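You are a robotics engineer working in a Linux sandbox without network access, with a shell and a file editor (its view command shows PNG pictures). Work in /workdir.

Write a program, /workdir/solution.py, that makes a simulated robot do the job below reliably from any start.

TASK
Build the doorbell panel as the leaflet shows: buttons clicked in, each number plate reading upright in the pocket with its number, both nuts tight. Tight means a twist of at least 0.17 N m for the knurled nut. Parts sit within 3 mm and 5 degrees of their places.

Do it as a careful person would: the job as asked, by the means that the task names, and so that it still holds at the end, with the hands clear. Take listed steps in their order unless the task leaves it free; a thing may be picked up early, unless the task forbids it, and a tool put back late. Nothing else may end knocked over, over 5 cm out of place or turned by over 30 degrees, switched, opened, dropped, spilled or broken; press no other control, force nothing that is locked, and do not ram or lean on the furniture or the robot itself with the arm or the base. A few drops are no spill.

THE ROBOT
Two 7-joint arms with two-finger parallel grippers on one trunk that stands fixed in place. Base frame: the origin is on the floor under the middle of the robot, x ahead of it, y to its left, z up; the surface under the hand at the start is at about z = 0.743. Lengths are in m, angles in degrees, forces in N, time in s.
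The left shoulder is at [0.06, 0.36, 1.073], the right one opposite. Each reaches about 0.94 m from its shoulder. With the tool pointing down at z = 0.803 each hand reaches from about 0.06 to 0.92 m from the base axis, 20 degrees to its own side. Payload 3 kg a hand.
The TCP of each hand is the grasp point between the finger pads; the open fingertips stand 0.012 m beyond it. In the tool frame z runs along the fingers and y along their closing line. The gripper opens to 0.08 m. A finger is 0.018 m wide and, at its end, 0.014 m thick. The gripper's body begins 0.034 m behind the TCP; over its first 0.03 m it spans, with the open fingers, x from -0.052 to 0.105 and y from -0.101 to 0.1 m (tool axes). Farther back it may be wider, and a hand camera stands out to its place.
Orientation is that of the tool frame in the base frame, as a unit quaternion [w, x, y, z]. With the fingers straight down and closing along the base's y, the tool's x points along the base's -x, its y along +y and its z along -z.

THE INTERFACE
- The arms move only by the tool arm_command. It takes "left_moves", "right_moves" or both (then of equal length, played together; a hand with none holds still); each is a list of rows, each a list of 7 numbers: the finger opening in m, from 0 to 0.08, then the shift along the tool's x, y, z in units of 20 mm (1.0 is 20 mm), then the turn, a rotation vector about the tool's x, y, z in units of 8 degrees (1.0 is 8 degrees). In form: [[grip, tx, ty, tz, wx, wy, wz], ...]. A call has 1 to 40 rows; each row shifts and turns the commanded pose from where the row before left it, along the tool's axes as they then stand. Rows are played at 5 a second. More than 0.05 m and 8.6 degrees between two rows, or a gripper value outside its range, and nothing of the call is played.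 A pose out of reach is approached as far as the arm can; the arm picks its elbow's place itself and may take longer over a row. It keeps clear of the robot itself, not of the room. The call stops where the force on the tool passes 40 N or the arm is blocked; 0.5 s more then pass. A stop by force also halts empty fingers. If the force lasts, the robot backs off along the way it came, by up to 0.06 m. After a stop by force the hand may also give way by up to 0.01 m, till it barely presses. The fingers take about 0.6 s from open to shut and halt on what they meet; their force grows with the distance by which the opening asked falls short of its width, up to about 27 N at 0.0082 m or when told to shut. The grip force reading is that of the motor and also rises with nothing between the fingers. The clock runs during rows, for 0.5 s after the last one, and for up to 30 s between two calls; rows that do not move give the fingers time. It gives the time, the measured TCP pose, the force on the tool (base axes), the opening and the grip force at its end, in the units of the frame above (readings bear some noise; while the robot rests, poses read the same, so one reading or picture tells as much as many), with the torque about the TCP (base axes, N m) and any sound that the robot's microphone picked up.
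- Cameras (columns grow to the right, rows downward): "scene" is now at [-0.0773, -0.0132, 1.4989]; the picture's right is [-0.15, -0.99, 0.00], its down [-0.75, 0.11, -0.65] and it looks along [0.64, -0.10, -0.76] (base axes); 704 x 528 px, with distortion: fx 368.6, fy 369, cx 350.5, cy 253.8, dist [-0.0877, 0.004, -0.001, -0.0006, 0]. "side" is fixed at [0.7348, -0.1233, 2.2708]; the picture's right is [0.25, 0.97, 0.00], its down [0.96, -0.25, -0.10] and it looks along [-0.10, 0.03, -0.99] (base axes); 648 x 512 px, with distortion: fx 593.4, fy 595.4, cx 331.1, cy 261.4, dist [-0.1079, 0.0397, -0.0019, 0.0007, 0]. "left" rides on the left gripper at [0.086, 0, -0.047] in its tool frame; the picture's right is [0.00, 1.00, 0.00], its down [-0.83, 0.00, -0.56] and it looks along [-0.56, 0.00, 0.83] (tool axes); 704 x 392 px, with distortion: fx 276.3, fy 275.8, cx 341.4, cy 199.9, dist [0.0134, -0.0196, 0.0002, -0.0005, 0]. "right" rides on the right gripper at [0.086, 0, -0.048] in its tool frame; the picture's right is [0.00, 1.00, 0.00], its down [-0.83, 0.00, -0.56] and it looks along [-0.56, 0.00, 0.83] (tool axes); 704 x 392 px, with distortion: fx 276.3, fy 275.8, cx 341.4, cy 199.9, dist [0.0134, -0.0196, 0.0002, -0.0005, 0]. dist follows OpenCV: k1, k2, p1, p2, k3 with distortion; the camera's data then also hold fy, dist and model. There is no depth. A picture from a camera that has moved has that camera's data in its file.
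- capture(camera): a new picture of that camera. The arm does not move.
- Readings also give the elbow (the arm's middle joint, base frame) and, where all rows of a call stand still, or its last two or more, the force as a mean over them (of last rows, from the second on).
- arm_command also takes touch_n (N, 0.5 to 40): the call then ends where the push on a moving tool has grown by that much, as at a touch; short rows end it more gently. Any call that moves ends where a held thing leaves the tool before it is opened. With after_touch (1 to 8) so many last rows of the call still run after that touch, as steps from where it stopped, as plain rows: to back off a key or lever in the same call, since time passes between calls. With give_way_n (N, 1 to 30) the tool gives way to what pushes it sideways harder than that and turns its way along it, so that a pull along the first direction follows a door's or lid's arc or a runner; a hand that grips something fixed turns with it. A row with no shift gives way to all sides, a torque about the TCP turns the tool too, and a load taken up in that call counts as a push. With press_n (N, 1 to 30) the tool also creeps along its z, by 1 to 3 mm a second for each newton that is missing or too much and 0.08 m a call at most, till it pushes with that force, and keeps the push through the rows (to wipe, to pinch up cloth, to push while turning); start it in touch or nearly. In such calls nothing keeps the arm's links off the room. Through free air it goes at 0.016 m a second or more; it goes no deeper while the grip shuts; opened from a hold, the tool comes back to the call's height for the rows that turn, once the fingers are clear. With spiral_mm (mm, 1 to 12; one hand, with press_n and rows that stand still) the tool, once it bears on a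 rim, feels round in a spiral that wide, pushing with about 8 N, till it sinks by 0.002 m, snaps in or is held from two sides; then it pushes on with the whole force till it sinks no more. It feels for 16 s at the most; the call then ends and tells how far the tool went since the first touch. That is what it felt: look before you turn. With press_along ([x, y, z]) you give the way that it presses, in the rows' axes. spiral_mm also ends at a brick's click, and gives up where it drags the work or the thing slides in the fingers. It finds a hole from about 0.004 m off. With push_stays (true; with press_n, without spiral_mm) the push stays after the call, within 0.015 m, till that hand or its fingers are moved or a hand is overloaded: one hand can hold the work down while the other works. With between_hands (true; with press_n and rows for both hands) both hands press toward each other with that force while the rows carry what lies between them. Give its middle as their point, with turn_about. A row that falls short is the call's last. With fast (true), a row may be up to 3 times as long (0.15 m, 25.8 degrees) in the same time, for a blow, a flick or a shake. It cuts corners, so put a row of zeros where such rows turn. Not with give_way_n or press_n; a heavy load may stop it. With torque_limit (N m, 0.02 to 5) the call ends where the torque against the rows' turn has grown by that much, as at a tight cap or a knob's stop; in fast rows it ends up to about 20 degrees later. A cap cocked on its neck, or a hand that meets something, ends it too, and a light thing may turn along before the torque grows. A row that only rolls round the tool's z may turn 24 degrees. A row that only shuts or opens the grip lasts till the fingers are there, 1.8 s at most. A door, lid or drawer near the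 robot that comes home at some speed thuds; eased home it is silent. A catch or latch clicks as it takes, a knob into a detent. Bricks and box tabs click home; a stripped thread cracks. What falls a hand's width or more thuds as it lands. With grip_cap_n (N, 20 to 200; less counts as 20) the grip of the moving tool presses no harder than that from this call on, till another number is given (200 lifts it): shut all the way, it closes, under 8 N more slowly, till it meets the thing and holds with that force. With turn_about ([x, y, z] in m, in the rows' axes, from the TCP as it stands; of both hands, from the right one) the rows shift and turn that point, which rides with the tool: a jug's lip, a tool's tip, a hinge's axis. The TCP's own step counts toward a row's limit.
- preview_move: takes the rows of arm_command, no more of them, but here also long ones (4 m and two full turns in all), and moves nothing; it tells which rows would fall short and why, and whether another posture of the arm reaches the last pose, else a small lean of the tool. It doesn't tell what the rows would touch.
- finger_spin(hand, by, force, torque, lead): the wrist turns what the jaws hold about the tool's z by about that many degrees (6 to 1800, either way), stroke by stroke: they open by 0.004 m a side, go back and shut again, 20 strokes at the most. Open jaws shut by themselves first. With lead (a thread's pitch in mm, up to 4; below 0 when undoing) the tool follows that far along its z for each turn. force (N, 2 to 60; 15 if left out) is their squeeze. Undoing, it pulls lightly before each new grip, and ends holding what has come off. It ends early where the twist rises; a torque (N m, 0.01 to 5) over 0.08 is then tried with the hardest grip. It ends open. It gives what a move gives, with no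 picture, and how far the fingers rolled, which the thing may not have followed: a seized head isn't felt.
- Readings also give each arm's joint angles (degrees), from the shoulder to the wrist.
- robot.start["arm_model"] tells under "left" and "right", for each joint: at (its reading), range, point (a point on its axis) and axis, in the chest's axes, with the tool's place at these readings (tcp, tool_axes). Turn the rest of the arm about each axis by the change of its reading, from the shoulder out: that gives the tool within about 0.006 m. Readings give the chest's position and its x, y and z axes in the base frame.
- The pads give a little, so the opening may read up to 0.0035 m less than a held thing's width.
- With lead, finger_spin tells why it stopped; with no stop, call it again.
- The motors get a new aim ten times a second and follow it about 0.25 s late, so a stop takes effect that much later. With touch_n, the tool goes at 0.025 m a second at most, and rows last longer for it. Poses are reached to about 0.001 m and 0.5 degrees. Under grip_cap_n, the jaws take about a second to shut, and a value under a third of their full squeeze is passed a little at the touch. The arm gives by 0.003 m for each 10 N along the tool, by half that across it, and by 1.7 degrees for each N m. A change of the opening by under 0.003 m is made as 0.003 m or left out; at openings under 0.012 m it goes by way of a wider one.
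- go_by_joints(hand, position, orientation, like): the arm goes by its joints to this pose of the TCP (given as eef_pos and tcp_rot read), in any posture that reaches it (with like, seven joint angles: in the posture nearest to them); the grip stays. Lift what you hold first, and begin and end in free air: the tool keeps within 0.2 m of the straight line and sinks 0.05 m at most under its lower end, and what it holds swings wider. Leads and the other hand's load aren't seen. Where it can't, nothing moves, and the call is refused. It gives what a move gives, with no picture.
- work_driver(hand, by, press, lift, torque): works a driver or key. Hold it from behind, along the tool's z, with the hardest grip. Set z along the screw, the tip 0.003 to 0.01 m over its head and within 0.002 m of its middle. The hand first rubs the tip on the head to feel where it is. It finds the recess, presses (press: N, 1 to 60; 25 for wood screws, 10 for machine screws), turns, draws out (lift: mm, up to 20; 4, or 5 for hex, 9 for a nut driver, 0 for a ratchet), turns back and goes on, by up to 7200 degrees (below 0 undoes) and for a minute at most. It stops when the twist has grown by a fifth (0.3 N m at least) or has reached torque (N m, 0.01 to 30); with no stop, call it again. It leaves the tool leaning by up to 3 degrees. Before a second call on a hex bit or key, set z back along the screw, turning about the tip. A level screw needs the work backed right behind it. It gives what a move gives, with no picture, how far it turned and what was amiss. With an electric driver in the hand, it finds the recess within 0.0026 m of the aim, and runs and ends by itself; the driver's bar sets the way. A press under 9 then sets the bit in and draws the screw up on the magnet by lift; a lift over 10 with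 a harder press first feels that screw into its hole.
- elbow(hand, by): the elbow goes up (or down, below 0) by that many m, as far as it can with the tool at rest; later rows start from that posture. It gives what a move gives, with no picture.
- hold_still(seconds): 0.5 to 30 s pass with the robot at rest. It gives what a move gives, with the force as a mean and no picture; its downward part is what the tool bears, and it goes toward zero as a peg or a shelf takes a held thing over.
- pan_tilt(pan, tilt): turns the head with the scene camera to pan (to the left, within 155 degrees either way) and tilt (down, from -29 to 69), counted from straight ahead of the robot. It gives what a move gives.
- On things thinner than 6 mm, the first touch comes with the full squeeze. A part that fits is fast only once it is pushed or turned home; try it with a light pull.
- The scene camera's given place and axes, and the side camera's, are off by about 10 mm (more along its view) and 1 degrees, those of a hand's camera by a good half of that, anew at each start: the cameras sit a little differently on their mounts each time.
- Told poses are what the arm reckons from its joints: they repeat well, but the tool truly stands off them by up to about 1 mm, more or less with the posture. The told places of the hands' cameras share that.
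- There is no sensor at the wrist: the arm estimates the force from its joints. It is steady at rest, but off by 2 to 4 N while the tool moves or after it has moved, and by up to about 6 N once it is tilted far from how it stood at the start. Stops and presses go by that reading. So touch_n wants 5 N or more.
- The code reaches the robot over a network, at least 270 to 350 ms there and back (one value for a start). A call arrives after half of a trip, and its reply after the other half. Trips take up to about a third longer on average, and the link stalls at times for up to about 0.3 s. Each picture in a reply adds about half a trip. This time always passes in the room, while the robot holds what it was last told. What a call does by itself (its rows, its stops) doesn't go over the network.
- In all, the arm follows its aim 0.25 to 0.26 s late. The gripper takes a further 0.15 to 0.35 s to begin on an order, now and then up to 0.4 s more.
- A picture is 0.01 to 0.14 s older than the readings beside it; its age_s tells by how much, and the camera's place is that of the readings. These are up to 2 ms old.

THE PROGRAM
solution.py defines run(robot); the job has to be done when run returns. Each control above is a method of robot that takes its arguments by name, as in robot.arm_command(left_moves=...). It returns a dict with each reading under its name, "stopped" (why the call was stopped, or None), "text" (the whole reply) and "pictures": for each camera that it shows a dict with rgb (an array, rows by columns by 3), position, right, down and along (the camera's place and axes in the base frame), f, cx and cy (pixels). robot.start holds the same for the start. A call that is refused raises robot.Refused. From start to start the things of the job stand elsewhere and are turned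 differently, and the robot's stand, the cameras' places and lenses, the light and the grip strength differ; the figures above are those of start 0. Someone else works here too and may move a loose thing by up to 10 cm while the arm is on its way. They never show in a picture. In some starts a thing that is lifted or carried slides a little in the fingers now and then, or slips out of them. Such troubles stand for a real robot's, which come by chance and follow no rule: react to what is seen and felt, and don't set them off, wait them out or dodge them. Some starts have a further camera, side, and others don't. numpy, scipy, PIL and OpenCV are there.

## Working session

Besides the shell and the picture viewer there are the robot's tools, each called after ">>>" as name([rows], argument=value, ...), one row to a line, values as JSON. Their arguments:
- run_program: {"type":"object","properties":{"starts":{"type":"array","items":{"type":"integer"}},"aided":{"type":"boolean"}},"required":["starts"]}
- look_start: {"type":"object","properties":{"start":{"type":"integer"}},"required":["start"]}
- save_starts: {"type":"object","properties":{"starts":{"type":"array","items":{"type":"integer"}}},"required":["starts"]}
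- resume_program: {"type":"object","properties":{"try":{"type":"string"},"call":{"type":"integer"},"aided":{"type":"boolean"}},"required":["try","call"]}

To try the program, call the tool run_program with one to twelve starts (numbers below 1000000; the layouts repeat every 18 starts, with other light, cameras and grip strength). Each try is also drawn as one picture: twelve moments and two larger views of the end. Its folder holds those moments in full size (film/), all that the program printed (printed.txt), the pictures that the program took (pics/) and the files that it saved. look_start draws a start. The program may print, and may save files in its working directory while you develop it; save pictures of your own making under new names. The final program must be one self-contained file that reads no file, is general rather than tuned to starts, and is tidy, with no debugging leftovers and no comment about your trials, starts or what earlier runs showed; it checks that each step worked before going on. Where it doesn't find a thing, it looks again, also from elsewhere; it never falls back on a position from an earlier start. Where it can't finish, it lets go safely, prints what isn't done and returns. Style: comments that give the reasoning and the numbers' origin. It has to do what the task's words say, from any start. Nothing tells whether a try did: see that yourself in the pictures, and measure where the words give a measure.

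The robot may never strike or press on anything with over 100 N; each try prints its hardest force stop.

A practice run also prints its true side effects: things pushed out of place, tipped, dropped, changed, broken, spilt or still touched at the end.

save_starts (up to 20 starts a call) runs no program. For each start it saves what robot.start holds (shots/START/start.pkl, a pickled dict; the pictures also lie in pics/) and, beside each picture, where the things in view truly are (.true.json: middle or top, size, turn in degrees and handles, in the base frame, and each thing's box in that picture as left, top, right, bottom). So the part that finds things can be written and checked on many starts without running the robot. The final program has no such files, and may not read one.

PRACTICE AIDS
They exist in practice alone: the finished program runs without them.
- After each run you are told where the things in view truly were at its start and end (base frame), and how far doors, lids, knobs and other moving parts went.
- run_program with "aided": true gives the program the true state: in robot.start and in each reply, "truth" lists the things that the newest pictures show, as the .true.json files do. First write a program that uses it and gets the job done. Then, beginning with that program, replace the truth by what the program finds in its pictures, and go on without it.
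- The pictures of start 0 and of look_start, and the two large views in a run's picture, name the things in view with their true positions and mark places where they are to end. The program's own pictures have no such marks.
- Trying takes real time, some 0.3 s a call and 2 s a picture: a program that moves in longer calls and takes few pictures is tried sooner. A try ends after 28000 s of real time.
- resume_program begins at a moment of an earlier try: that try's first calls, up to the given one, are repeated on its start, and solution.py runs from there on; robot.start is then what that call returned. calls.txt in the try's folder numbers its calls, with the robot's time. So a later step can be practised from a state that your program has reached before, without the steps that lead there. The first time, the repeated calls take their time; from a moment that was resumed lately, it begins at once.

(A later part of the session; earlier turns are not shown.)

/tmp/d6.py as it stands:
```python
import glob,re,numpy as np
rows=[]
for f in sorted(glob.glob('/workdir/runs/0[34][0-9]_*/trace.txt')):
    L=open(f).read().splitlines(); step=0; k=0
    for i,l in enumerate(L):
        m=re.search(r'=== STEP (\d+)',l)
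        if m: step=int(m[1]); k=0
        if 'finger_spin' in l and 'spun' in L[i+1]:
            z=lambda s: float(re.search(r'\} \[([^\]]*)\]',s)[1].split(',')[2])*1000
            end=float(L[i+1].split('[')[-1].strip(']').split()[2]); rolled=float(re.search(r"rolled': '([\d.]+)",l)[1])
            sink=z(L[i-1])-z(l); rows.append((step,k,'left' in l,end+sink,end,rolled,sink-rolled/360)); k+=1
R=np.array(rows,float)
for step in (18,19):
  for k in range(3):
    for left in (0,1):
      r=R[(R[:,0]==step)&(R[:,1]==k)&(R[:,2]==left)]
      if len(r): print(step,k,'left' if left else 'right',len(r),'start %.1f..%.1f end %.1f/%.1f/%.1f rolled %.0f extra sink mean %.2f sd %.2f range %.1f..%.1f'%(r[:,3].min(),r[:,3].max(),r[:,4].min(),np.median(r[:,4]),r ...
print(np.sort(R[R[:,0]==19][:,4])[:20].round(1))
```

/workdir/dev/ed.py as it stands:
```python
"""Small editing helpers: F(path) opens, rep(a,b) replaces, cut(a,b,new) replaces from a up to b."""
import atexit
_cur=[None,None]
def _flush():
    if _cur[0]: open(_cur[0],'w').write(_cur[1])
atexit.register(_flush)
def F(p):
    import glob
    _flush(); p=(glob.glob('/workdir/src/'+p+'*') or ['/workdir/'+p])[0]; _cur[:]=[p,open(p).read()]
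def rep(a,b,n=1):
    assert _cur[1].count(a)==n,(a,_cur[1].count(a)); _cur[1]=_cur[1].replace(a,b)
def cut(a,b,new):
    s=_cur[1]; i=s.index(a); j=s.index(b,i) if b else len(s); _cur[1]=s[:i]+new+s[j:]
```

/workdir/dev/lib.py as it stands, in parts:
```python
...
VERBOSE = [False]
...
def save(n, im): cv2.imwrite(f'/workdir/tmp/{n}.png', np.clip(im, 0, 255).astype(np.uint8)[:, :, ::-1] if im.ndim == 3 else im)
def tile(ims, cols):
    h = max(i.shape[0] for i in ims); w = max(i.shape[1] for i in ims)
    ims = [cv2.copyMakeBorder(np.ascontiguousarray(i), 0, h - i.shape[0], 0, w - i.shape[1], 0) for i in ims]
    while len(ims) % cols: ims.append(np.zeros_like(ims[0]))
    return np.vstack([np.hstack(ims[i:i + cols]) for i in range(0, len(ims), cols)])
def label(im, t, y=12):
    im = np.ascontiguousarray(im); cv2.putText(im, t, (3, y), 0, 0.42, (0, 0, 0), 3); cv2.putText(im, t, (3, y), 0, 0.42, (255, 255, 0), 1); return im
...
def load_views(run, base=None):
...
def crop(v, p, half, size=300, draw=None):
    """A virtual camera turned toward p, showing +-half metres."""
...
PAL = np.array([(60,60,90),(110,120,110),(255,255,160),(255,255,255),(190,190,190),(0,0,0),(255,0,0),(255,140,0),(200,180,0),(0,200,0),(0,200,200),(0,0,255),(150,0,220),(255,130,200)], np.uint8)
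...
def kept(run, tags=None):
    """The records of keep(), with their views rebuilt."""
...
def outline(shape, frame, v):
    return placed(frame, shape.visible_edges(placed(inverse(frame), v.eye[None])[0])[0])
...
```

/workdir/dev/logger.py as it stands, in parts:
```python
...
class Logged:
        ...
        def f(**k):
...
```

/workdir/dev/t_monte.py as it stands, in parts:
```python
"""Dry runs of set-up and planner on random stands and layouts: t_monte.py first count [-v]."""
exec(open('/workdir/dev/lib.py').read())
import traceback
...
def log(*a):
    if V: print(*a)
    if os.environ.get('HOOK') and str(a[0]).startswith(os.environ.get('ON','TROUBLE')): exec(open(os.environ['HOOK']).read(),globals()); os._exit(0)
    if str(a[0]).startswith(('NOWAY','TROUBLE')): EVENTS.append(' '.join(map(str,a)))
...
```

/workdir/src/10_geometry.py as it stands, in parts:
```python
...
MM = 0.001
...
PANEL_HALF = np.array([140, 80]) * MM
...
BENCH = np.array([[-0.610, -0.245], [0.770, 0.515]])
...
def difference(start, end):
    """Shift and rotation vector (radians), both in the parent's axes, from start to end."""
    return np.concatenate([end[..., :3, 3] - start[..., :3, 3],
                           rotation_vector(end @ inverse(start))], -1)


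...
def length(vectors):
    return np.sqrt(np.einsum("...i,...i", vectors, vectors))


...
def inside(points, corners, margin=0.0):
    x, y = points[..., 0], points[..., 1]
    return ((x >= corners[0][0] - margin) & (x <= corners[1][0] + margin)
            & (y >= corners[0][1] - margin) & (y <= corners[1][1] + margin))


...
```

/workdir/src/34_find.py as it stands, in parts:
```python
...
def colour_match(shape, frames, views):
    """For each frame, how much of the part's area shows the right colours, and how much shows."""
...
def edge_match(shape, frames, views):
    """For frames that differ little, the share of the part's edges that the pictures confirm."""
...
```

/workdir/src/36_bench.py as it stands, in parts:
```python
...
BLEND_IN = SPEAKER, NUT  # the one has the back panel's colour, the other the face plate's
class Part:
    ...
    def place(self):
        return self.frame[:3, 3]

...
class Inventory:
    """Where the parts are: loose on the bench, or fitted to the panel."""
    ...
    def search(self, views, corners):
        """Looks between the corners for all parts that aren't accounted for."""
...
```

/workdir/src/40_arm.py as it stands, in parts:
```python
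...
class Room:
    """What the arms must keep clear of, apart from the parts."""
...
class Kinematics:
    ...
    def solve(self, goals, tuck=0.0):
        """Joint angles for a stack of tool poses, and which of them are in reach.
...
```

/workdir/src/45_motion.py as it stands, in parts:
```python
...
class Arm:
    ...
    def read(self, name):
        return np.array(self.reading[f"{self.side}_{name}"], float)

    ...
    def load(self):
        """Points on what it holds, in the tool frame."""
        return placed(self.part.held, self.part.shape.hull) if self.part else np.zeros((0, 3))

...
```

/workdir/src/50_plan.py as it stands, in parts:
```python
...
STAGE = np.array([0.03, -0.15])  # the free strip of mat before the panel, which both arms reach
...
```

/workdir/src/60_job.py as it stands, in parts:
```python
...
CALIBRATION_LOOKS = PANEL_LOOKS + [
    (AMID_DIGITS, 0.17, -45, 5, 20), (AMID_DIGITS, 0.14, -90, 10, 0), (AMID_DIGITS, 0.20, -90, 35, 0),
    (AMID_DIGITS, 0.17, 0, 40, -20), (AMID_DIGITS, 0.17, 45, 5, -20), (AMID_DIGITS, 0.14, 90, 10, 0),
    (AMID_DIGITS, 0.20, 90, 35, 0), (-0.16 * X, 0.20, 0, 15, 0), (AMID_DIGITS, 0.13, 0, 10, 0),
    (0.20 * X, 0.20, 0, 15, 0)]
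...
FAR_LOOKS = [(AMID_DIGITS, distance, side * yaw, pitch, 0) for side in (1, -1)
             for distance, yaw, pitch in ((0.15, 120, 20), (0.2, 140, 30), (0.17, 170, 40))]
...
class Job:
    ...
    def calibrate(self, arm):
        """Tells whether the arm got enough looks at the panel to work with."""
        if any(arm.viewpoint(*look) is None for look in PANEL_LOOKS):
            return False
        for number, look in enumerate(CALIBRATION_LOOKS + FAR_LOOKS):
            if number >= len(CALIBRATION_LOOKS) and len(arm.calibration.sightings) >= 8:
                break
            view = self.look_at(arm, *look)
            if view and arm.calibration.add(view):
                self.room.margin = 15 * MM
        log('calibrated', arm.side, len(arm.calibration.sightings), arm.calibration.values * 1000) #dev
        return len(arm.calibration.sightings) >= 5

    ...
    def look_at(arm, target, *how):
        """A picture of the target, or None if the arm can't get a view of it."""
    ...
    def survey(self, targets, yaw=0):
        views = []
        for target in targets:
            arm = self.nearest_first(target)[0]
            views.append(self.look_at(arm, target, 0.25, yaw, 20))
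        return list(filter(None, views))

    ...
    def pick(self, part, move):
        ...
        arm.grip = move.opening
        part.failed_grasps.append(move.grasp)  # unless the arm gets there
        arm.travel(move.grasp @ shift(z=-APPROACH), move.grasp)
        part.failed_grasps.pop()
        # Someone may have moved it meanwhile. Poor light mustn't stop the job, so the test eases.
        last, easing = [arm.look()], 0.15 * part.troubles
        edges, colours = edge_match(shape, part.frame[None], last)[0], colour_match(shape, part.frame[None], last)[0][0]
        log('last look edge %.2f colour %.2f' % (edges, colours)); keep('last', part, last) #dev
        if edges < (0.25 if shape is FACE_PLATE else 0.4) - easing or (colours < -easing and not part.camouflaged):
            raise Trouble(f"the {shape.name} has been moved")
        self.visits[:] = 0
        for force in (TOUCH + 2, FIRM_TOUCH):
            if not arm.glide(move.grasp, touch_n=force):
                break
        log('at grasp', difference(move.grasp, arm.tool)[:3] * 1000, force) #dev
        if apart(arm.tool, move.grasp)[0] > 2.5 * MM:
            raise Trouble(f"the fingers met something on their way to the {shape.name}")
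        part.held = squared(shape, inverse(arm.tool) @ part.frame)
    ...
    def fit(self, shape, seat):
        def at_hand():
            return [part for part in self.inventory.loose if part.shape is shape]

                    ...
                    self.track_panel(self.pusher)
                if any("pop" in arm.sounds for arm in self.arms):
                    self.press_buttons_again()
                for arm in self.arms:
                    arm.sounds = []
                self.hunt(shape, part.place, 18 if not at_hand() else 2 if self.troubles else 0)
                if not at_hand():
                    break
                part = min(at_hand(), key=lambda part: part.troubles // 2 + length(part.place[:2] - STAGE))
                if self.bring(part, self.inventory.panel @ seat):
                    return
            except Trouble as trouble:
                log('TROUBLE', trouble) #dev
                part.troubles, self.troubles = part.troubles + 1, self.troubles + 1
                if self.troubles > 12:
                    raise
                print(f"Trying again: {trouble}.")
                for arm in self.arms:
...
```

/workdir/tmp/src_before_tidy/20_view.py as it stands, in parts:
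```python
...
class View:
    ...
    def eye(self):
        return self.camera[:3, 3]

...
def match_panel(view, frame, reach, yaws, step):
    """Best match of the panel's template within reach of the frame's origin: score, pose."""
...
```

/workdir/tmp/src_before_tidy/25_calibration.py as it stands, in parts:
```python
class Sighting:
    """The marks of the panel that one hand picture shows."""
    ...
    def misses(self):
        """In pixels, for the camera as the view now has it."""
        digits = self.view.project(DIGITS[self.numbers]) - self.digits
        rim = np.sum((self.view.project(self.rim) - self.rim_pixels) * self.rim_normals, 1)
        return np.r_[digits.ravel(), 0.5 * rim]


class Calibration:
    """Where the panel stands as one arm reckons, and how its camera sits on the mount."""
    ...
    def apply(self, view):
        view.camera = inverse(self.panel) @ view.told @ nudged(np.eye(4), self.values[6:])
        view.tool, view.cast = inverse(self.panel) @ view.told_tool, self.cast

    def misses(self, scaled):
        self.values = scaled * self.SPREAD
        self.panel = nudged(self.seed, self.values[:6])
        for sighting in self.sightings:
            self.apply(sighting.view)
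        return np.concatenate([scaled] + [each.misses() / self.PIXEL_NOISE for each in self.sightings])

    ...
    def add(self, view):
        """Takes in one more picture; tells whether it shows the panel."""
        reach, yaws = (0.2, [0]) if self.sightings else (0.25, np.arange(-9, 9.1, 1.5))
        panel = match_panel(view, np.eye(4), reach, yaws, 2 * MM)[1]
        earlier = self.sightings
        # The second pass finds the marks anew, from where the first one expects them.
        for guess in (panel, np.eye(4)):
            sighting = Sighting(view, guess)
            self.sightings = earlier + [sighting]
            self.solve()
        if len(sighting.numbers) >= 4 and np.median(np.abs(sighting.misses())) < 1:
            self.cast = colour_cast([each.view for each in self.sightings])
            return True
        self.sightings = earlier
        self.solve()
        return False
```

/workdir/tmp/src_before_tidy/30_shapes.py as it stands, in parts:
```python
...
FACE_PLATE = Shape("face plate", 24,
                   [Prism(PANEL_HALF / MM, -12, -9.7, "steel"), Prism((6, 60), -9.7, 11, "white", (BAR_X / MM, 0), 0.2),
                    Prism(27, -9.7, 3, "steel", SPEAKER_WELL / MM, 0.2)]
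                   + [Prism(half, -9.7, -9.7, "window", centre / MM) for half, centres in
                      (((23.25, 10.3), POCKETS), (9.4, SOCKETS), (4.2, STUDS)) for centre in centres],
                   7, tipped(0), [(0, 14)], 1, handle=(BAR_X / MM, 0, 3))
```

```bash
cd /workdir && cat src/36_bench.py src/50_plan.py
```

```text
# ======================================================================================
# Keeping track of the parts
# ======================================================================================

BLEND_IN = SPEAKER, NUT  # the one has the back panel's colour, the other the face plate's


class Part:
    def __init__(self, shape, frame):
        self.shape, self.frame = shape, frame
        self.held = None  # its pose in the frame of the tool that grasped it
        self.troubles = self.carries = 0
        self.failed_grasps = []  # where it lies now

    @property
    def place(self):
        return self.frame[:3, 3]

    @property
    def tilt(self):
        return angle_between(self.frame[:3, 2], Z)

    @property
    def level(self):
        """Whether it lies as it can on level ground."""
        return landing(self.shape, self.frame)[1] < 1

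    @property
    def camouflaged(self):
        return self.shape in BLEND_IN and inside(self.place, [-PANEL_HALF, PANEL_HALF])

    def distance(self, points):
        return self.shape.distance(placed(inverse(self.frame), points))


# The kit, the most distinct kinds first: what is found is blanked out for the kinds after it.
KIT = {FACE_PLATE: 1, **{plate: 1 for plate in PLATES}, SPEAKER: 1, BUTTON: 8, NUT: 2}
# Values of quality(): worth a closer look, good enough to grasp, and in need of no further picture.
POSSIBLE_FIT, GOOD_FIT, SURE_FIT = 0.3, 0.45, 0.7


class Inventory:
    """Where the parts are: loose on the bench, or fitted to the panel."""

    def __init__(self, room):
        self.room, self.loose, self.fitted = room, [], []
        self.refuted = []  # finds that a closer look didn't bear out
        self.panel = np.eye(4)  # it lies loose on the mat, and a push from the side shifts it

    def move_panel(self, frame):
        for part in self.fitted:
            part.frame = frame @ inverse(self.panel) @ part.frame
        self.panel = frame

    def missing(self, shape):
        return KIT[shape] - sum(part.shape is shape for part in self.loose + self.fitted)

    def from_parts(self, points, skip=None, horizon=0.06):
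        """Distance of each point from all parts but one, up to the horizon."""
        nearest = np.full(points.shape[:-1], horizon)
        for part in self.loose + self.fitted:
            near = length(points - part.place) < part.shape.radius + horizon
            if part is not skip and near.any():
                nearest[near] = np.minimum(nearest[near], part.distance(points[near]))
        return nearest

    def clearance(self, points, skip=None):
        return np.minimum(self.room.clearance(points), self.from_parts(points, skip))

    def surface(self, points, skip=None):
        """The height of what a thing would lie on at each point: the ground or an upright part."""
        heights = ground_height(points)
        for part in self.loose + self.fitted:
            near = length(points[..., :2] - part.place[:2]) < part.shape.radius
            if part is not skip and part.tilt < 3 and near.any():
                tops = part.place[2] + part.shape.relief(placed(inverse(part.frame), points[near]))
                heights[near] = np.maximum(heights[near], tops)
        return heights

    def best_views(self, views, place):
        """The three views that show a place best: from near by and from above."""
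        # Else what is printed on the leaflet would seem to lie on the bench behind it.
        unhidden = self.room.clearance(np.linspace(place, [view.eye for view in views], 30)).min(0) > 0
        showing = [view for view in itertools.compress(views, unhidden)
                   if view.sees(place + 12 * MM * np.array([X, -X, Y, -Y])).all()]
        return sorted(showing, key=lambda view: length(view.eye - place) ** 2 / (view.eye - place)[2])[:3]

    def search(self, views, corners):
        """Looks between the corners for all parts that aren't accounted for."""
        raster = plane(np.maximum(corners[0], BENCH[0] + 8 * MM), np.minimum(corners[1], BENCH[1]), 3 * MM)
        raster[..., 2] = self.surface(raster) + 8 * MM
        for view, part in itertools.product(views, self.loose + self.fitted):
            view.blank(part)
        for shape in filter(self.missing, KIT if views else []):
            places = (place for place in likely_places(shape, views, raster)
                      if self.clearance(place[None])[0] > 0 and self.best_views(views, place))
            fits = []
            for place in itertools.islice(places, self.missing(shape) + 3):
                best = self.best_views(views, place)
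                frame = locate(shape, place, best, self.surface)
                doubt = sum(part.shape is shape and part.distance(frame[None, :3, 3])[0] < 10 * MM
                            for part in self.refuted)
                fits.append((quality(shape, frame, best) - 0.1 * doubt, Part(shape, frame)))
                if sum(goodness > SURE_FIT for goodness, _ in fits) == KIT[shape]:
                    break
            for goodness, part in sorted(fits, key=lambda fit: -fit[0]):
                part.quality = goodness #dev
                log('  find', shape.name, (part.place * 1000).round(), 'tilt %.0f q %.2f' % (part.tilt, goodness), 'need', self.missing(shape), 'free', self.clearance(part.place[None])[0] > 3 * MM) #dev
                free = self.room.clearance(part.place) > 0 and self.from_parts(part.place[None]) > 3 * MM
                if goodness > POSSIBLE_FIT and self.missing(shape) and free:
                    self.loose.append(part)
                    for view in views:
                        view.blank(part)

    def update_around(self, target, views):
        """Forgets the neighbours of a part that are gone, and looks for newcomers."""
        for part in list(self.loose):
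            if part is not target and length(part.place - target.place) < 0.1 + part.shape.radius:
                matching, shown = colour_match(part.shape, part.frame[None], views[-2:])
                if (shown > 0.5 and matching < -0.15 * shown) or target.distance(part.place[None]) < 0:
                    log('gone', part.shape.name, part.place, matching, shown) #dev
                    self.loose.remove(part)
        if any(map(self.missing, KIT)):
            self.search(views, [target.place[:2] - 0.1, target.place[:2] + 0.1])
# ======================================================================================
# Choosing grasps, and places to set a part down
# ======================================================================================

APPROACH = 28 * MM  # a grasp begins this far back along the fingers
RELEASE = 5 * MM  # the jaws open this much between the fitted parts; 3 mm is the least that they do
STAGE = np.array([0.03, -0.15])  # the free strip of mat before the panel, which both arms reach


class Move:
    """One carry: the arm, the tool's pose and opening for the grasp, and the part's pose if it ends in its seat."""

    def __init__(self, arm, grasp, opening, seat=None, cost=0.0):
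        self.arm, self.grasp, self.opening, self.seat, self.cost = arm, grasp, opening, seat, cost
        self.direct = seat is not None


def squared(shape, held):
    """The part's pose in the tool frame once the pads have centred and squared it."""
    handle = held @ pose(shape.handle)
    if shape.round:
        line = unit(Y - held[1, 2] * held[:3, 2])
    else:
        axis = np.argmax(np.abs(held[1, :2]))
        line = held[:3, axis] * np.sign(held[1, axis])
    twist = unit(np.cross(line, Y)) * np.radians(angle_between(line, Y))
    return nudged(handle, np.r_[-handle[1, 3] * Y, twist]) @ pose(-shape.handle)


def hand_clearance(inventory, tools, openings, part):
    """How far the fingers keep from the ground, and the whole hand from all else but the part."""
    body = inventory.clearance(placed(tools, HAND_SPHERES[:, :3]), part) - HAND_SPHERES[:, 3]
    shut = finger_points(0.0)
    fingers = placed(tools, shut + np.sign(shut[:, 1:2]) * Y * np.reshape(openings, (-1, 1, 1)) / 2)
    return (inventory.room.clearance(fingers).min(1),
            np.minimum(inventory.from_parts(fingers, part).min(1), body.min(1) - MM))


def grasps(inventory, part, final, leans, slide=0.0, skews=(0,)):
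    """Tool poses, openings and costs of the grasps that touch nothing else.

    A final grasp is one with which the part goes into its place; the others may reach deeper.
    A lean about the closing line serves for righting a part, and lengthens the arm's reach.
    A slide takes the fingers off the part's middle, and a skew turns them away from its sides.
    """
    shape, frame = part.shape, part.frame
    if shape.round and part.tilt > 1:  # so that its level diameter is among the choices
        level = unit(np.cross(Z, frame[:3, 2]) + 1e-9 * frame[:3, 0])
        frame = pose(part.place, np.c_[level, np.cross(frame[:3, 2], level), frame[:3, 2]])
    sides = np.array(shape.sides[:1] if final else shape.sides, float)
    # Where a side slopes, the hand follows it wholly, by half or not at all.
    side, around, lean, aside, skew, levelled, depth, spare = grid(
        np.arange(len(sides)), np.arange(0, 360, 15 if shape.round else 180),
        leans, np.unique([-slide, slide]), skews, [0] if part.level else [0, 0.5, 1],
        shape.depth + np.array([0, -3] if final else [3, 0, -3]) * MM, np.array([14, 7]) * MM)
    closing = rotated(frame, turn(Z, sides[side, 0] + around)[:, :3, 0])
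    slope = np.degrees(np.arcsin(np.clip(closing[:, 2], -1, 1)))
    tools = (aim(placed(frame, [shape.handle])[0], np.degrees(np.arctan2(closing[:, 1], closing[:, 0])) + skew)
             @ shift(aside) @ turn(X, slope * (1 - levelled)) @ turn(Y, lean)
             @ shift(np.clip(lean / 7, -4, 4) * MM, 0, depth - TIP))  # the pads' lowest corner goes under the middle
    if shape in PLATES:  # fingertips that close level with the top of the flange jam on it, with up to 75 N
        corners = placed(inverse(frame) @ tools, [(x, 0, TIP) for x in (-FINGER_HALF_WIDTH, FINGER_HALF_WIDTH)])
        under = np.maximum(-corners[..., 2].min(1), 0)
        tools = pose(np.outer(under * (under < 4.5 * MM), frame[:3, 2])) @ tools
    extents = 2 * np.abs(rotated(frame, shape.hull) @ tools[:, :3, 1].T).max(0)
    widths = np.where(skew == 0, sides[side, 1] * MM, extents)
    costs = (np.abs(slope * levelled) / 8 + np.abs(slope) / 30 + (depth.max() - depth) / (2.5 * MM)
             + (spare < spare.max()) * 0.6 + np.abs(lean) / 100 + 3 * np.abs(np.sin(np.radians(2 * skew))))

    keep = ((np.abs(slope) < 35) & (np.abs(slope * levelled) < 20) & ((levelled == 0) | (np.abs(slope) > 8))
            & (widths + spare < OPEN))
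    tools, widths, openings, costs = tools[keep], widths[keep], (widths + spare)[keep], costs[keep]
    ground, others = np.min([hand_clearance(inventory, tools @ shift(z=-back), gaps, part) for back, gaps in
                             ((0, widths), (0, openings), (APPROACH / 2, openings))], 0)
    clear = (ground > 0.8 * MM) & (others > 1.5 * MM)
    return tools[clear], openings[clear], (costs + np.maximum(6 * MM - others, 0) / (3 * MM))[clear]


def reachable(arm, part, tools, openings, costs, extra_cost=None):
    """Yields those of the grasps that the arm can make, the best first: tool pose, opening, cost."""
    costs = costs + RANDOM.random(len(costs)) * max(part.troubles - 1, 0)  # so as not to fail the same way again
    for failed in part.failed_grasps if len(tools) else []:
        costs[apart(failed, tools)[1] < 7] = np.inf
    costs = costs + np.abs(wrapped(heading(tools) - arm.easy_heading(part.place))) / 180
    if extra_cost and len(tools):
        costs = costs + extra_cost(tools)
    order = np.argsort(costs)[:np.isfinite(costs).sum()]
    for first in range(0, len(order), 100):
        chunk = order[first:first + 100]
        leeway = np.minimum(arm.leeway(tools[chunk]), arm.leeway(tools[chunk] @ shift(z=-APPROACH)))
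        cramped = costs[chunk] + np.maximum(12 * MM - leeway, 0) / (12 * MM)
        for index in np.argsort(cramped):
            if leeway[index] > 3 * MM:
                yield tools[chunk[index]], openings[chunk[index]], cramped[index]


def seat_pose(arm, inventory, part, held, seat, shut=False):
    """The tool's pose with the part in its seat, or None. The fingers are around the part, or shut on top of it."""
    tools = seat @ turn(Z, np.arange(0, 360, 15) if part.shape.round else [0]) @ inverse(held)
    ground, others = hand_clearance(inventory, tools, 0 if shut else part.shape.sides[0][1] * MM + RELEASE - MM, part)
    costs = np.maximum(5 * MM - others, 0) / MM + np.abs(wrapped(heading(tools) - arm.easy_heading(seat[:3, 3]))) / 90
    clear = (ground > 0.3 * MM) & (others > 0)
    return arm.first_fit(tools[clear], costs[clear], 3 * MM)


def direct_move(arm, inventory, part, seat, leans):
    """A move that takes the part straight to its seat, or None."""
    if part.tilt < 3:
        for grasp, opening, _ in itertools.islice(reachable(arm, part, *grasps(inventory, part, True, leans)), 16):
            held = inverse(grasp) @ part.frame
            goal = seat_pose(arm, inventory, part, held, seat)
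            if goal is not None:
                return Move(arm, grasp, opening, goal @ held)
    return None


# The camera side of the hand clears the mat down to about -28 degrees, the other up to 43.
GRASP_LEANS = [-28, -25, -21, -15, -8, 0, 10, 20, 28, 34, 39, 43]
RELEASE_PITCHES = np.array([-27, -24, -21, -18, -12, -6, 0, 10, 20, 28, 34, 39])


def landing(shape, frames):
    """The tilt at which parts that are let go in these poses come to rest, and their fall to it."""
    falls = angle_between(rotated(frames, shape.rests[:, 2, :3]), Z)
    rest_tilts = angle_between(shape.rests[:, 2, :3], Z)
    if shape.round:
        falls = np.abs(angle_between(frames[..., :3, 2], Z)[..., None] - rest_tilts)
    else:  # a plate lies on either of two opposite sides alike
        falls = np.minimum(falls, angle_between(rotated(frames @ turn(Z, 180), shape.rests[:, 2, :3]), Z))
    rest = np.where(falls[..., 0] < shape.self_righting, 0, np.argmin(falls + 360 * (rest_tilts < 1), -1))
    return rest_tilts[rest], np.take_along_axis(falls, rest[..., None], -1)[..., 0]


def landing_cost(shape, frames):
    tilt, fall = landing(shape, frames)
    return tilt / 12 + (fall / 16) ** 2 + 20 * (fall > 38)


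def free_spots(inventory, part):
    """Places on the mat with room for the part and for the fingers around it."""
    spots = plane(MAT[0] + 0.045, MAT[1] - 0.045, 0.025, MAT_Z + 0.05).reshape(-1, 3)
    room = np.minimum(box_distance(spots, (*-PANEL_HALF, -1), (*PANEL_HALF, 1)),
                      inventory.from_parts(spots - 0.045 * Z, part, 0.2))
    needed = min(part.shape.radius + 0.035, 0.15)
    return spots[room >= min(needed, np.sort(room)[-6])]


def set_down_pose(arm, inventory, part, held):
    """The tool's pose for setting the held part on the mat, as nearly upright as may be, and its cost."""
    shape = part.shape
    outcomes = landing_cost(shape, aim((0, 0, 0), 0, RELEASE_PITCHES) @ held)
    spots = free_spots(inventory, part)
    spot, yaw, pitch = grid(np.arange(len(spots)), np.arange(-180, 180, 20),
                            np.flatnonzero(outcomes < outcomes.min() + 9))
    tools = aim(spots[spot], yaw, RELEASE_PITCHES[pitch])
    askew = 0 if shape.round else angle_between((tools @ held)[:, :3, 0], X) / (40 if shape is FACE_PLATE else 300)
    awkward = length(spots[:, :2] - STAGE) / 0.12 + (2 * arm.strain(spots) + arm.other.strain(spots)) / 0.05
    costs = (outcomes[pitch] + awkward[spot] + askew
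             + np.abs(wrapped(yaw - arm.easy_heading(spots[spot]))) / 300)
    order = np.argsort(costs)
    for first in range(0, min(len(order), 6000), 300):
        chunk = order[first:first + 300]
        frames = lowered(shape, tools[chunk] @ held)
        goals = frames @ inverse(held)
        ground, others = hand_clearance(inventory, goals, OPEN, part)
        good = (ground > 0.3 * MM) & (others > 3 * MM) & inside(placed(frames, shape.hull), MAT, 0.03).all(1)
        good &= (ground_height(placed(frames, shape.skin)) < 0).all(1)
        if good.any():
            good[good] = np.minimum(arm.leeway(goals[good]), arm.leeway(shift(z=0.05) @ goals[good]) / 4) > 3 * MM
        # One that will still lie tipped has to point where a leaning hand can get at its top.
        tipped_over = good & (landing(shape, frames)[0] > 0)
        if tipped_over.any():
            tops = frames[tipped_over, :3, 2]
            again = aim(frames[tipped_over, :3, 3] + 12 * MM * Z, np.degrees(np.arctan2(-tops[:, 0], tops[:, 1])), 39)
            good[tipped_over] = np.minimum(arm.leeway(again), hand_clearance(inventory, again, OPEN, part)[1]) > 3 * MM
        if good.any():
            return goals[good][0], costs[chunk][good][0]
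    return None, np.inf


def staging_move(arm, inventory, part):
    """The best move that sets the part on the mat for another grasp, or None."""
    def best_landing(tools):
        frames = aim((0, 0, 0), 0, RELEASE_PITCHES[1:]) @ (inverse(tools) @ part.frame)[:, None]
        return landing_cost(part.shape, frames).min(1)

    # At the end of the arm's reach, or close to something else, an ever poorer grasp has to do.
    slides = [slide for slide in np.array([0, 3.5, 7.5, 14]) * MM if slide < 0.55 * part.shape.radius]
    squarely, anyhow = (GRASP_LEANS, [0]), ([-15, 0, 20], [-40, -20, 20, 40, 90])
    moves = []
    for (leans, skews), slide in itertools.product((squarely, anyhow), slides):
        options = reachable(arm, part, *grasps(inventory, part, False, leans, slide, skews), best_landing)
        for grasp, opening, cost in itertools.islice(options, 4):
            goal, more = set_down_pose(arm, inventory, part, squared(part.shape, inverse(grasp) @ part.frame))
            if goal is not None:
                cost += more - best_landing(grasp[None])[0] + slide / MM
                moves.append(Move(arm, grasp, opening, cost=cost))
        if moves:
            return min(moves, key=lambda move: move.cost)
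    return None
```

```bash
cd /workdir && cat > /tmp/c3.py <<'E'
exec(open('/workdir/dev/lib.py').read())
ims=[]
for run,lo,hi in (('043_start602',340,350),('042_start528',0,9999)):
    for r in kept(run,['last']):
        v=r['views'][0]; s=r['shape']; f=r['frame']
        c=colour_match(s,f[None],[v])[0][0]; e=edge_match(s,f[None],[v])[0]
        if lo<r['n']<hi and (c<0 or e<.4):
            a=crop(v,f[:3,3],.03,260,[(outline(s,f,v),(255,0,0))]); rgb=v.rgb; lm=v.label_map; v.rgb=PAL[lm]; b=crop(v,f[:3,3],.03,260); v.rgb=rgb
            ims+= [label(a,'%s %d e%.2f c%.2f'%(run[-3:],r['n'],e,c)),b]
save('a',tile(ims[:12],4)); print(len(ims))
E
python3 /tmp/c3.py
cat > /tmp/c4.py <<'E'
exec(open('/workdir/dev/lib.py').read())
_fd=find_digits
def add(self, view):
    reach, yaws = (0.2, [0]) if self.sightings else (0.25, np.arange(-9, 9.1, 1.5))
    score,panel = match_panel(view, np.eye(4), reach, yaws, 2 * MM)
    earlier = self.sightings
    for guess in (panel, np.eye(4)):
        sighting = Sighting(view, guess)
        self.sightings = earlier + [sighting]
        self.solve()
    m=np.abs(sighting.misses())
    if VERBOSE[0]: print('   score %.2f digits %d rim %d median %.2f'%(score,len(sighting.numbers),len(sighting.rim),np.median(m) if len(m) else -1))
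    if (len(sighting.numbers) >= 4 or len(sighting.rim)>=12) and np.median(m) < 1:
        return True
    self.sightings = earlier
    self.solve()
    return False
for run in sys.argv[1:]:
    st,views=load_views(run)
    S=pickle.load(open(f'/workdir/runs/{run}/state_0.pkl','rb'))
    for a in S['arms']:
        vs=[v for v in views if v.side==a['side']][:12]
        if not vs: continue
        find_digits=(lambda v,p:([],np.zeros((0,2)))) if a['ready'] else _fd
        VERBOSE[0]=not a['ready']
        c=Calibration(a['seed'])
        for v in vs: c.apply(v); add(c,v)
        d=difference(a['panel'],c.panel)*[1000,1000,1000,57,57,57]
        print(run,a['side'],len(c.sightings),'panel diff',d.round(2),'mount diff',((c.values-a['values'])[6:]*[1000,1000,1000,57,57,57]).round(2))
E
OMP_NUM_THREADS=1 python3 /tmp/c4.py 043_start604 043_start600 043_start601 043_start603 043_start605 043_start609
```

```text
14
043_start604 right 10 panel diff [-0.05 -0.08  0.14  0.01  0.01  0.19] mount diff [-0.06  0.   -0.12 -0.01  0.06 -0.2 ]
   score 0.63 digits 0 rim 30 median 0.07
   score 0.57 digits 0 rim 26 median 0.08
   score 0.42 digits 0 rim 19 median 0.06
   score 0.00 digits 2 rim 15 median 0.08
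   score 0.54 digits 0 rim 16 median 0.08
   score 0.00 digits 0 rim 18 median 0.13
   score 0.48 digits 0 rim 24 median 0.07
   score 0.00 digits 0 rim 7 median 0.12
   score 0.53 digits 0 rim 17 median 0.09
   score 0.00 digits 0 rim 13 median 0.10
   score 0.44 digits 1 rim 17 median 0.16
   score 0.00 digits 0 rim 8 median 0.09
043_start604 left 10 panel diff [-0.06 -0.31  0.14  0.01 -0.    0.05] mount diff [-5.16 -1.34  0.09 -0.42 -0.69 -0.47]
043_start600 left 10 panel diff [ 0.01  0.02  0.09 -0.    0.01  0.05] mount diff [-0.16 -0.07 -0.06 -0.01  0.05 -0.03]
043_start600 right 11 panel diff [-0.01  0.12 -0.24 -0.02  0.    0.02] mount diff [ 0.   -0.1   0.29 -0.01  0.02 -0.04]
043_start601 right 10 panel diff [ 0.03  0.07 -0.19 -0.01 -0.   -0.03] mount diff [-0.16  0.07  0.32  0.04  0.04  0.03]
043_start601 left 1 panel diff [4.74 0.69 1.86 0.02 0.   0.48] mount diff [  3.78  -1.95 -17.03  -0.08   0.43  -0.39]
043_start603 left 10 panel diff [-0.09  0.    0.05  0.01 -0.01  0.09] mount diff [-0.07 -0.19 -0.08 -0.05  0.05 -0.09]
043_start603 right 11 panel diff [ 0.06  0.04  0.04 -0.03  0.02 -0.02] mount diff [ 0.13  0.14  0.09  0.03 -0.02 -0.02]
043_start605 right 12 panel diff [-0.06 -0.    0.09 -0.   -0.02 -0.03] mount diff [ 0.06 -0.18 -0.16 -0.04 -0.01  0.  ]
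043_start605 left 11 panel diff [-0.01  0.06  0.11 -0.03  0.02  0.04] mount diff [ 0.19 -0.08 -0.06 -0.01 -0.03 -0.07]
043_start609 left 1 panel diff [-11.62 -24.21  41.4    0.01   0.03  -0.44] mount diff [ 1.03  5.81  3.14 -1.75  0.28 -0.02]
043_start609 right 11 panel diff [ 0.02  0.01  0.11  0.01 -0.01 -0.05] mount diff [-0.04  0.04 -0.05 -0.    0.01  0.05]
```

View /workdir/tmp/a.png

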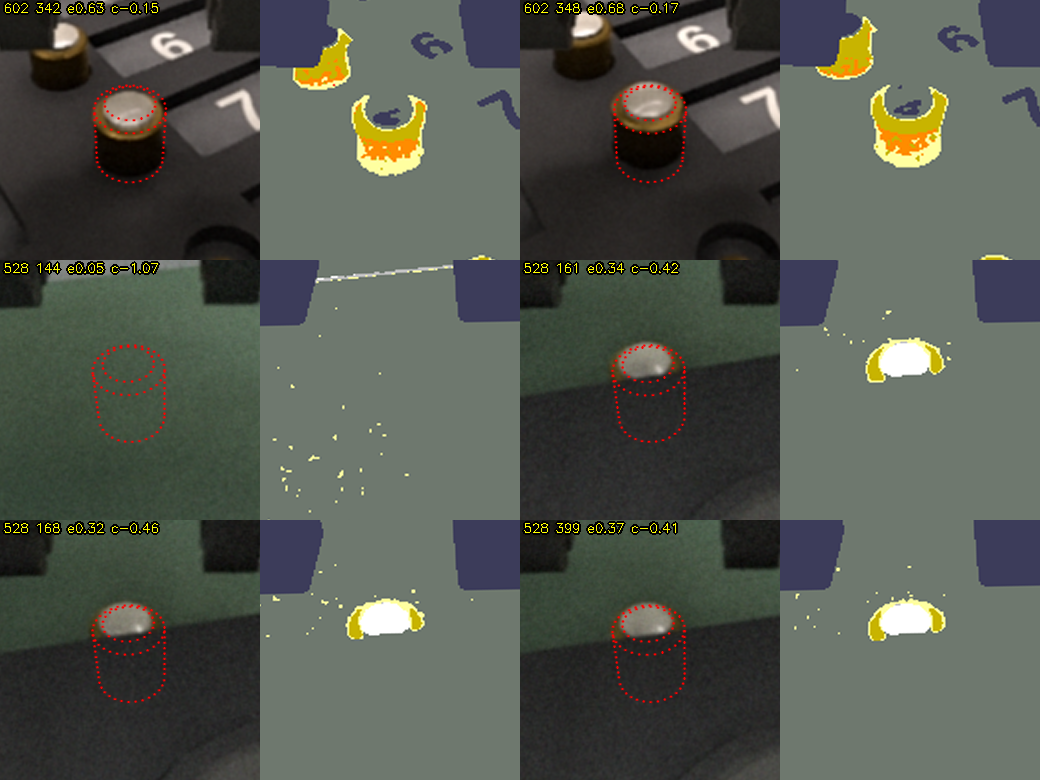

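```bash
cd /workdir && grep -h -o "calibrated [a-z]* [0-9]*" runs/0[34]*/trace.txt | awk '{print $3}' | sort -n | uniq -c; grep -L "calibrated left" runs/04*/trace.txt; sed -i 's#0\[34\]\[0-9\]_#043_#' /tmp/d6.py && python3 /tmp/d6.py; python3 dev/report.py 043 | sed 's/.*|18/|18/' | cut -c1-200
```

```text
      1 0
      1 5
      3 8
      6 10
     18 11
    173 12
runs/040_start412/trace.txt
18 0 right 4 start 19.2..19.8 end 15.5/16.1/18.4 rolled 1072 extra sink mean 0.07 sd 1.15 range -1.8..1.4
18 0 left 7 start 19.3..20.1 end 16.2/17.9/19.6 rolled 1170 extra sink mean -1.26 sd 1.00 range -2.9..0.2
18 1 right 4 start 17.2..18.2 end 14.9/15.2/16.5 rolled 1068 extra sink mean -0.87 sd 0.79 range -1.9..0.3
18 1 left 7 start 16.7..18.0 end 15.1/16.1/17.0 rolled 1119 extra sink mean -1.99 sd 0.54 range -2.8..-1.4
18 2 right 1 start 15.6..15.6 end 16.2/16.2/16.2 rolled 405 extra sink mean -1.73 sd 0.00 range -1.7..-1.7
19 0 right 9 start 19.3..20.1 end 14.3/17.3/19.2 rolled 1074 extra sink mean -0.68 sd 1.32 range -2.6..2.2
19 0 left 2 start 19.6..19.7 end 16.6/16.7/16.9 rolled 1155 extra sink mean -0.31 sd 0.09 range -0.4..-0.2
19 1 right 9 start 17.1..17.7 end 12.6/15.2/17.4 rolled 1073 extra sink mean -0.47 sd 1.35 range -2.8..2.1
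19 1 left 2 start 17.1..17.5 end 14.7/14.7/14.8 rolled 1024 extra sink mean -0.29 sd 0.15 range -0.4..-0.1
19 2 right 2 start 14.9..15.4 end 14.8/15.0/15.1 rolled 161 extra sink mean -0.25 sd 0.06 range -0.3..-0.2
[12.6 13.5 14.1 14.3 14.7 14.7 14.8 14.8 15.1 15.2 15.4 15.5 16.  16.3
 16.6 16.8 16.9 17.3 17.3 17.4]
|18 spin1170 spin1117 TW+14 ST+30 |19 spin1070 spin1060 TW-80 ST+88 spin148 TW+6 ST+14
|18 spin1060 spin1050 TW+52 ST+100 |19 !nut slipped out of fingers@676 spin1070 spin1070 TW+15 ST+31
|18 spin1070 spin1060 TW+44 ST+59 |19 spin1080 spin1080 TW+16 ST+40
|18 spin1170 spin1130 TW+17 ST+33 |19 slip0.0 spin1070 spin1070 TW-80 ST+104 spin174 TW+21 ST+37
|18 spin1170 spin1117 TW+15 ST+30 |19 spin1150 spin1025 TW+22 ST+36
043_start604 snaps 0  |1 !there is no way to grasp button@133 !there is no way to grasp button@149 !there is no way to grasp face plate@157 !there is no way to grasp face plate@165 !there is no way to
|18 spin1070 spin1070 TW+20 ST+75 |19 spin1080 spin1080 TW+11 ST+34
|18 spin1170 spin1170 TW+13 ST+37 |19 spin1080 spin1080 TW+1 ST+25
|18 spin1090 spin1090 spin405 TW+32 ST+47 |19 spin1090 spin1090 TW+26 ST+42
|18 spin1180 spin966 TW+9 ST+32 |19 spin1070 spin1070 TW+20 ST+67
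|18 !nut slipped out of fingers@592 !nut has been moved@627 spin1160 spin1160 TW+30 ST+38 |19 spin1060 spin1060 TW+41 ST+80
|18 spin1170 spin1170 TW+25 ST+33 |19 slip0.5 spin1160 spin1023 TW+8 ST+16
```

```bash
cd /workdir && cp -r src /tmp/src_043 && cat > /tmp/e.py <<'E'
exec(open('/workdir/dev/ed.py').read())
F('25')
rep('''    def add(self, view):
        """Takes in one more picture; tells whether it shows the panel."""
''','''    def add(self, view, by_outline=False):
        """Takes in one more picture; tells whether it shows the panel."""
        self.apply(view)
''')
rep('''        if len(sighting.numbers) >= 4 and np.median(np.abs(sighting.misses())) < 1:
''','''        enough = len(sighting.numbers) >= 4 or (by_outline and len(sighting.rim) >= 12)
        if enough and np.median(np.abs(sighting.misses())) < 1:
''')
F('36')
rep('''    @property
    def camouflaged(self):
        return self.shape in BLEND_IN and inside(self.place, [-PANEL_HALF, PANEL_HALF])
''','''    def on_panel(self, margin=0.0):
        return inside(self.place, [-PANEL_HALF, PANEL_HALF], margin)

    @property
    def camouflaged(self):
        return self.shape in BLEND_IN and self.on_panel()
''')
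F('60')
rep('''        for number, look in enumerate(CALIBRATION_LOOKS + FAR_LOOKS):
''','''        views = []
        for number, look in enumerate(CALIBRATION_LOOKS + FAR_LOOKS):
''')
rep('''            view = self.look_at(arm, *look)
            if view and arm.calibration.add(view):
                self.room.margin = 15 * MM
''','''            views.append(self.look_at(arm, *look))
            if views[-1] and arm.calibration.add(views[-1]):
                self.room.margin = 15 * MM
        # An overexposed camera shows no digits. The outline alone is good to 0.3 mm, unless
        # the edges of the first picture are mistaken, in which case no other one agrees with it.
        for first in range(4):
            if len(arm.calibration.sightings) < 5:
                arm.calibration = Calibration(arm.calibration.seed)
                for view in filter(None, views[first:] + views[:first]):
                    if arm.calibration.add(view, by_outline=True) and len(arm.calibration.sightings) >= 5:
                        self.room.margin = 15 * MM
''')
rep('''        if edges < (0.25 if shape is FACE_PLATE else 0.4) - easing or (colours < -easing and not part.camouflaged):
''','''        obscured = part.on_panel(0.02)  # the panel dulls what is on it, and hides part of what is behind it
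        if edges < (0.25 if shape is FACE_PLATE or obscured else 0.4) - easing or (colours < -easing and not obscured):
''')
rep('''                part = min(at_hand(), key=lambda part: part.troubles // 2 + length(part.place[:2] - STAGE))
''','''                fallen = list(filter(Part.on_panel, at_hand()))  # it may be in the next one's way
                part = min(fallen or at_hand(), key=lambda part: part.troubles // 2 + length(part.place[:2] - STAGE))
''')
E
python3 /tmp/e.py && grep -n "margin" src/4*.py | head -20; grep -n "def look" -A14 src/4*.py
```

```text
src/40_arm.py:34:        self.margin = 60 * MM  # for travel: till the panel is measured closely, the walls may be 45 mm off
src/45_motion.py:140:    def first_fit(self, goals, costs, margin):
src/45_motion.py:143:            good = chunk[self.leeway(goals[chunk]) > margin] if len(chunk) else []
src/45_motion.py:162:        return self.first_fit(goals[high], costs[high], min(self.room.margin, 40 * MM))
src/45_motion.py:174:            return max(min(room[0] - 2 * MM, self.room.margin) - room.min(), 0)
src/45_motion.py:218:            spare = min(self.room_around(*early).min() - min(self.room.margin, here - MM, there - MM),
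src/45_motion.py:219:                        self.room_around(*late).min() - min(self.room.margin, there - MM))
src/45_motion.py:229:        if best[0] < -max(min(self.room.margin, here, there) - 2 * MM, MM):
src/45_motion.py:327:                if self.leeway(halfway[None])[0] < self.room.margin:
src/45_motion.py:345:        way = shift(-np.sign(self.aimed[0, 3]) * np.array([0, self.room.margin])) @ self.aimed
src/45_motion.py:347:        if now < min(then, self.room.margin):
src/45_motion.py:89:    def look(self):
src/45_motion.py-90-        view = View(self.robot.capture(camera=self.side)["pictures"][self.side])
src/45_motion.py-91-        view.told_tool, view.gap = view.told @ inverse(self.mount), float(self.read("finger_gap"))
src/45_motion.py-92-        self.calibration.apply(view)
src/45_motion.py-93-        return view
src/45_motion.py-94-
src/45_motion.py-95-    # ---- Planning ----
src/45_motion.py-96-
src/45_motion.py-97-    def easy_heading(self, place):
src/45_motion.py-98-        """The tool's heading at a place that leaves the wrist in the middle of its range."""
src/45_motion.py-99-        out = place - self.shoulder
src/45_motion.py-100-        return np.degrees(np.arctan2(-out[..., 0], out[..., 1]))
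src/45_motion.py-101-
src/45_motion.py-102-    def strain(self, places):
src/45_motion.py-103-        """How far the places lie outside the ring in which the arm is neither folded nor stretched."""
```

```bash
cd /workdir && cat > /tmp/e.py <<'E'
exec(open('/workdir/dev/ed.py').read())
F('25')
rep('''        self.sightings = earlier
        self.solve()
        return False
''','''        self.sightings = earlier
        self.solve()
        return False


def calibrated_by_outline(panel, views):
    """For an overexposed camera, which shows no digits. The result is good to 0.3 mm, or None."""
    for first in range(len(views) // 2):  # if the first picture's edges are mistaken, no other agrees with it
        calibration = Calibration(panel)
        if sum(calibration.add(view, by_outline=True) for view in views[first:] + views[:first]) >= 7:
            return calibration
    return None
''')
F('60')
cut('''            views.append(self.look_at(arm, *look))
''','''        log('calibrated\'''','''            view = self.look_at(arm, *look)
            views += [view] if view else []
            if view and arm.calibration.add(view):
                self.room.margin = CLOSE_MARGIN
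        if len(arm.calibration.sightings) < 5:
            arm.calibration = calibrated_by_outline(arm.panel, views) or arm.calibration
''')
rep('''                self.arms.append(arm)
''','''                self.arms.append(arm)
                self.room.margin = CLOSE_MARGIN
''')
rep('''FEEL_SPEED = 0.012''','''CLOSE_MARGIN = 15 * MM  # for travel, once a hand camera has measured the panel
FEEL_SPEED = 0.012''')
E
python3 /tmp/e.py && sed -n '/def calibrate(/,/@staticmethod/p' src/60_job.py && python3 dev/build.py && OMP_NUM_THREADS=1 python3 dev/t_monte.py 1 1 | tail -3
cat > /tmp/c5.py <<'E'
exec(open('/workdir/dev/lib.py').read())
run='043_start604'
st,views=load_views(run)
S=pickle.load(open(f'/workdir/runs/{run}/state_0.pkl','rb'))
P=S['arms'][0]['panel']
vs=[v for v in views if v.side=='left'][:18]
t=time.time(); c=calibrated_by_outline(P,vs); print(len(c.sightings),c.values*1000,c.cast,time.time()-t)
ims=[]
for v in vs: c.apply(v)
for v in (vs[0],vs[9],vs[11]):
    ims+=[v.rgb,PAL[v.label_map]]
save('a',tile(ims,2))
VERBOSE[0]=True
inv=Inventory(Room()); inv.search([vs[i] for i in (0,1,9,11,7,8)],BENCH)
E
OMP_NUM_THREADS=1 python3 /tmp/c5.py
```

```text
    def calibrate(self, arm):
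        """Tells whether the arm got enough looks at the panel to work with."""
        if any(arm.viewpoint(*look) is None for look in PANEL_LOOKS):
            return False
        views = []
        for number, look in enumerate(CALIBRATION_LOOKS + FAR_LOOKS):
            if number >= len(CALIBRATION_LOOKS) and len(arm.calibration.sightings) >= 8:
                break
            view = self.look_at(arm, *look)
            views += [view] if view else []
            if view and arm.calibration.add(view):
                self.room.margin = CLOSE_MARGIN
        if len(arm.calibration.sightings) < 5:
            arm.calibration = calibrated_by_outline(arm.panel, views) or arm.calibration
        log('calibrated', arm.side, len(arm.calibration.sightings), arm.calibration.values * 1000) #dev
        return len(arm.calibration.sightings) >= 5

    def set_up(self):
        panel = self.find_panel()
        arms = sorted((Arm(self.robot, side, self.room, panel) for side in ("left", "right")),
                      key=lambda arm: length(arm.shoulder))
        arms[0].other, arms[1].other = arms[1], arms[0]
        for arm in arms:
            arm.draw_in()
        for arm in arms:
            arm.calibration = Calibration(arms[0].panel)
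            for each in arms:
                each.choose_rest()
            arm.ready = self.calibrate(arm)
            if arm.ready:
                self.arms.append(arm)
                self.room.margin = CLOSE_MARGIN
                if self.room.leaflet is None:
                    views = [self.look_at(arm, (x, 0.17, 0), 0.3, 0, -10) for x in (-0.08, 0.08)]
                    self.room.leaflet = find_leaflet(views) if all(views) else None
                    log('leaflet', self.room.leaflet is not None and self.room.leaflet[:2, [3, 0]].T.ravel()) #dev
            arm.calibration.sightings = []
        if not self.arms:
            raise Trouble("neither arm gets a good look at the panel")
        self.inventory.search(self.survey(SURVEY if self.arms[-1].side == "right" else np.roll(SURVEY, 6, 0)), BENCH)

    @staticmethod
2493 lines
1 [-0.05 -0.46] yaw 7 cpu 28   arms 2, setup events 0
16 [ -0.071  -0.347  -0.128  -0.153   0.267   0.293  -5.054  -1.348   0.321  -6.854 -12.692  -8.172] [0.121 0.075] 2.6269774436950684
  find face plate [511.  47. -18.] tilt 0 q 0.12 need 1 free True
  find plate 1 [388.  72. -22.] tilt 0 q 0.57 need 1 free True
  find plate 3 [230. -35. -22.] tilt 0 q 0.61 need 1 free True
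  find plate 3 [366.  18. -22.] tilt 180 q 0.51 need 0 free True
  find plate 3 [-219.  143.  -24.] tilt 160 q 0.34 need 0 free True
  find plate 3 [-317.   74.  -22.] tilt 180 q 0.11 need 0 free True
  find plate 4 [336.  58. -22.] tilt 180 q 0.33 need 1 free True
  find plate 4 [ -54. -102.  -22.] tilt 180 q 0.27 need 0 free True
  find plate 4 [368. -67. -22.] tilt 180 q 0.19 need 0 free True
  find plate 4 [-107. -183.  -20.] tilt 100 q 0.13 need 0 free True
  find plate 5 [232.  45. -20.] tilt 100 q -0.13 need 1 free True
  find plate 5 [243.  13.  -7.] tilt 100 q -0.26 need 1 free True
  find plate 6 [240.  33. -22.] tilt 0 q -0.21 need 1 free True
  find button [-206.  144.  -31.] tilt 90 q 0.89 need 8 free False
  find button [-259.  146.  -31.] tilt 90 q 0.86 need 7 free False
  find button [-437.   21.  -21.] tilt 0 q 0.79 need 7 free True
  find button [-459.   81.  -23.] tilt 180 q 0.74 need 6 free True
  find button [-459.   81.  -21.] tilt 0 q 0.70 need 5 free False
  find button [356.  19. -22.] tilt 105 q 0.69 need 5 free True
  find button [-335.   75.  -23.] tilt 180 q 0.68 need 4 free True
  find button [-433.  112.  -23.] tilt 180 q 0.68 need 3 free True
  find button [-296.   71.  -21.] tilt 0 q 0.64 need 2 free True
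  find button [-320.    8.  -23.] tilt 180 q 0.60 need 1 free True
  find button [460. 199. -32.] tilt 180 q 0.20 need 0 free False
  find nut [-286.  152.  -28.] tilt 43 q 0.27 need 2 free False
  find nut [-298.  -72.  -22.] tilt 0 q 0.16 need 2 free True
  find nut [328. -69. -22.] tilt 180 q 0.04 need 2 free True
  find nut [356. -44. -18.] tilt 90 q 0.04 need 2 free True
  find nut [ 130. -124.  -19.] tilt 43 q 0.03 need 2 free True
```

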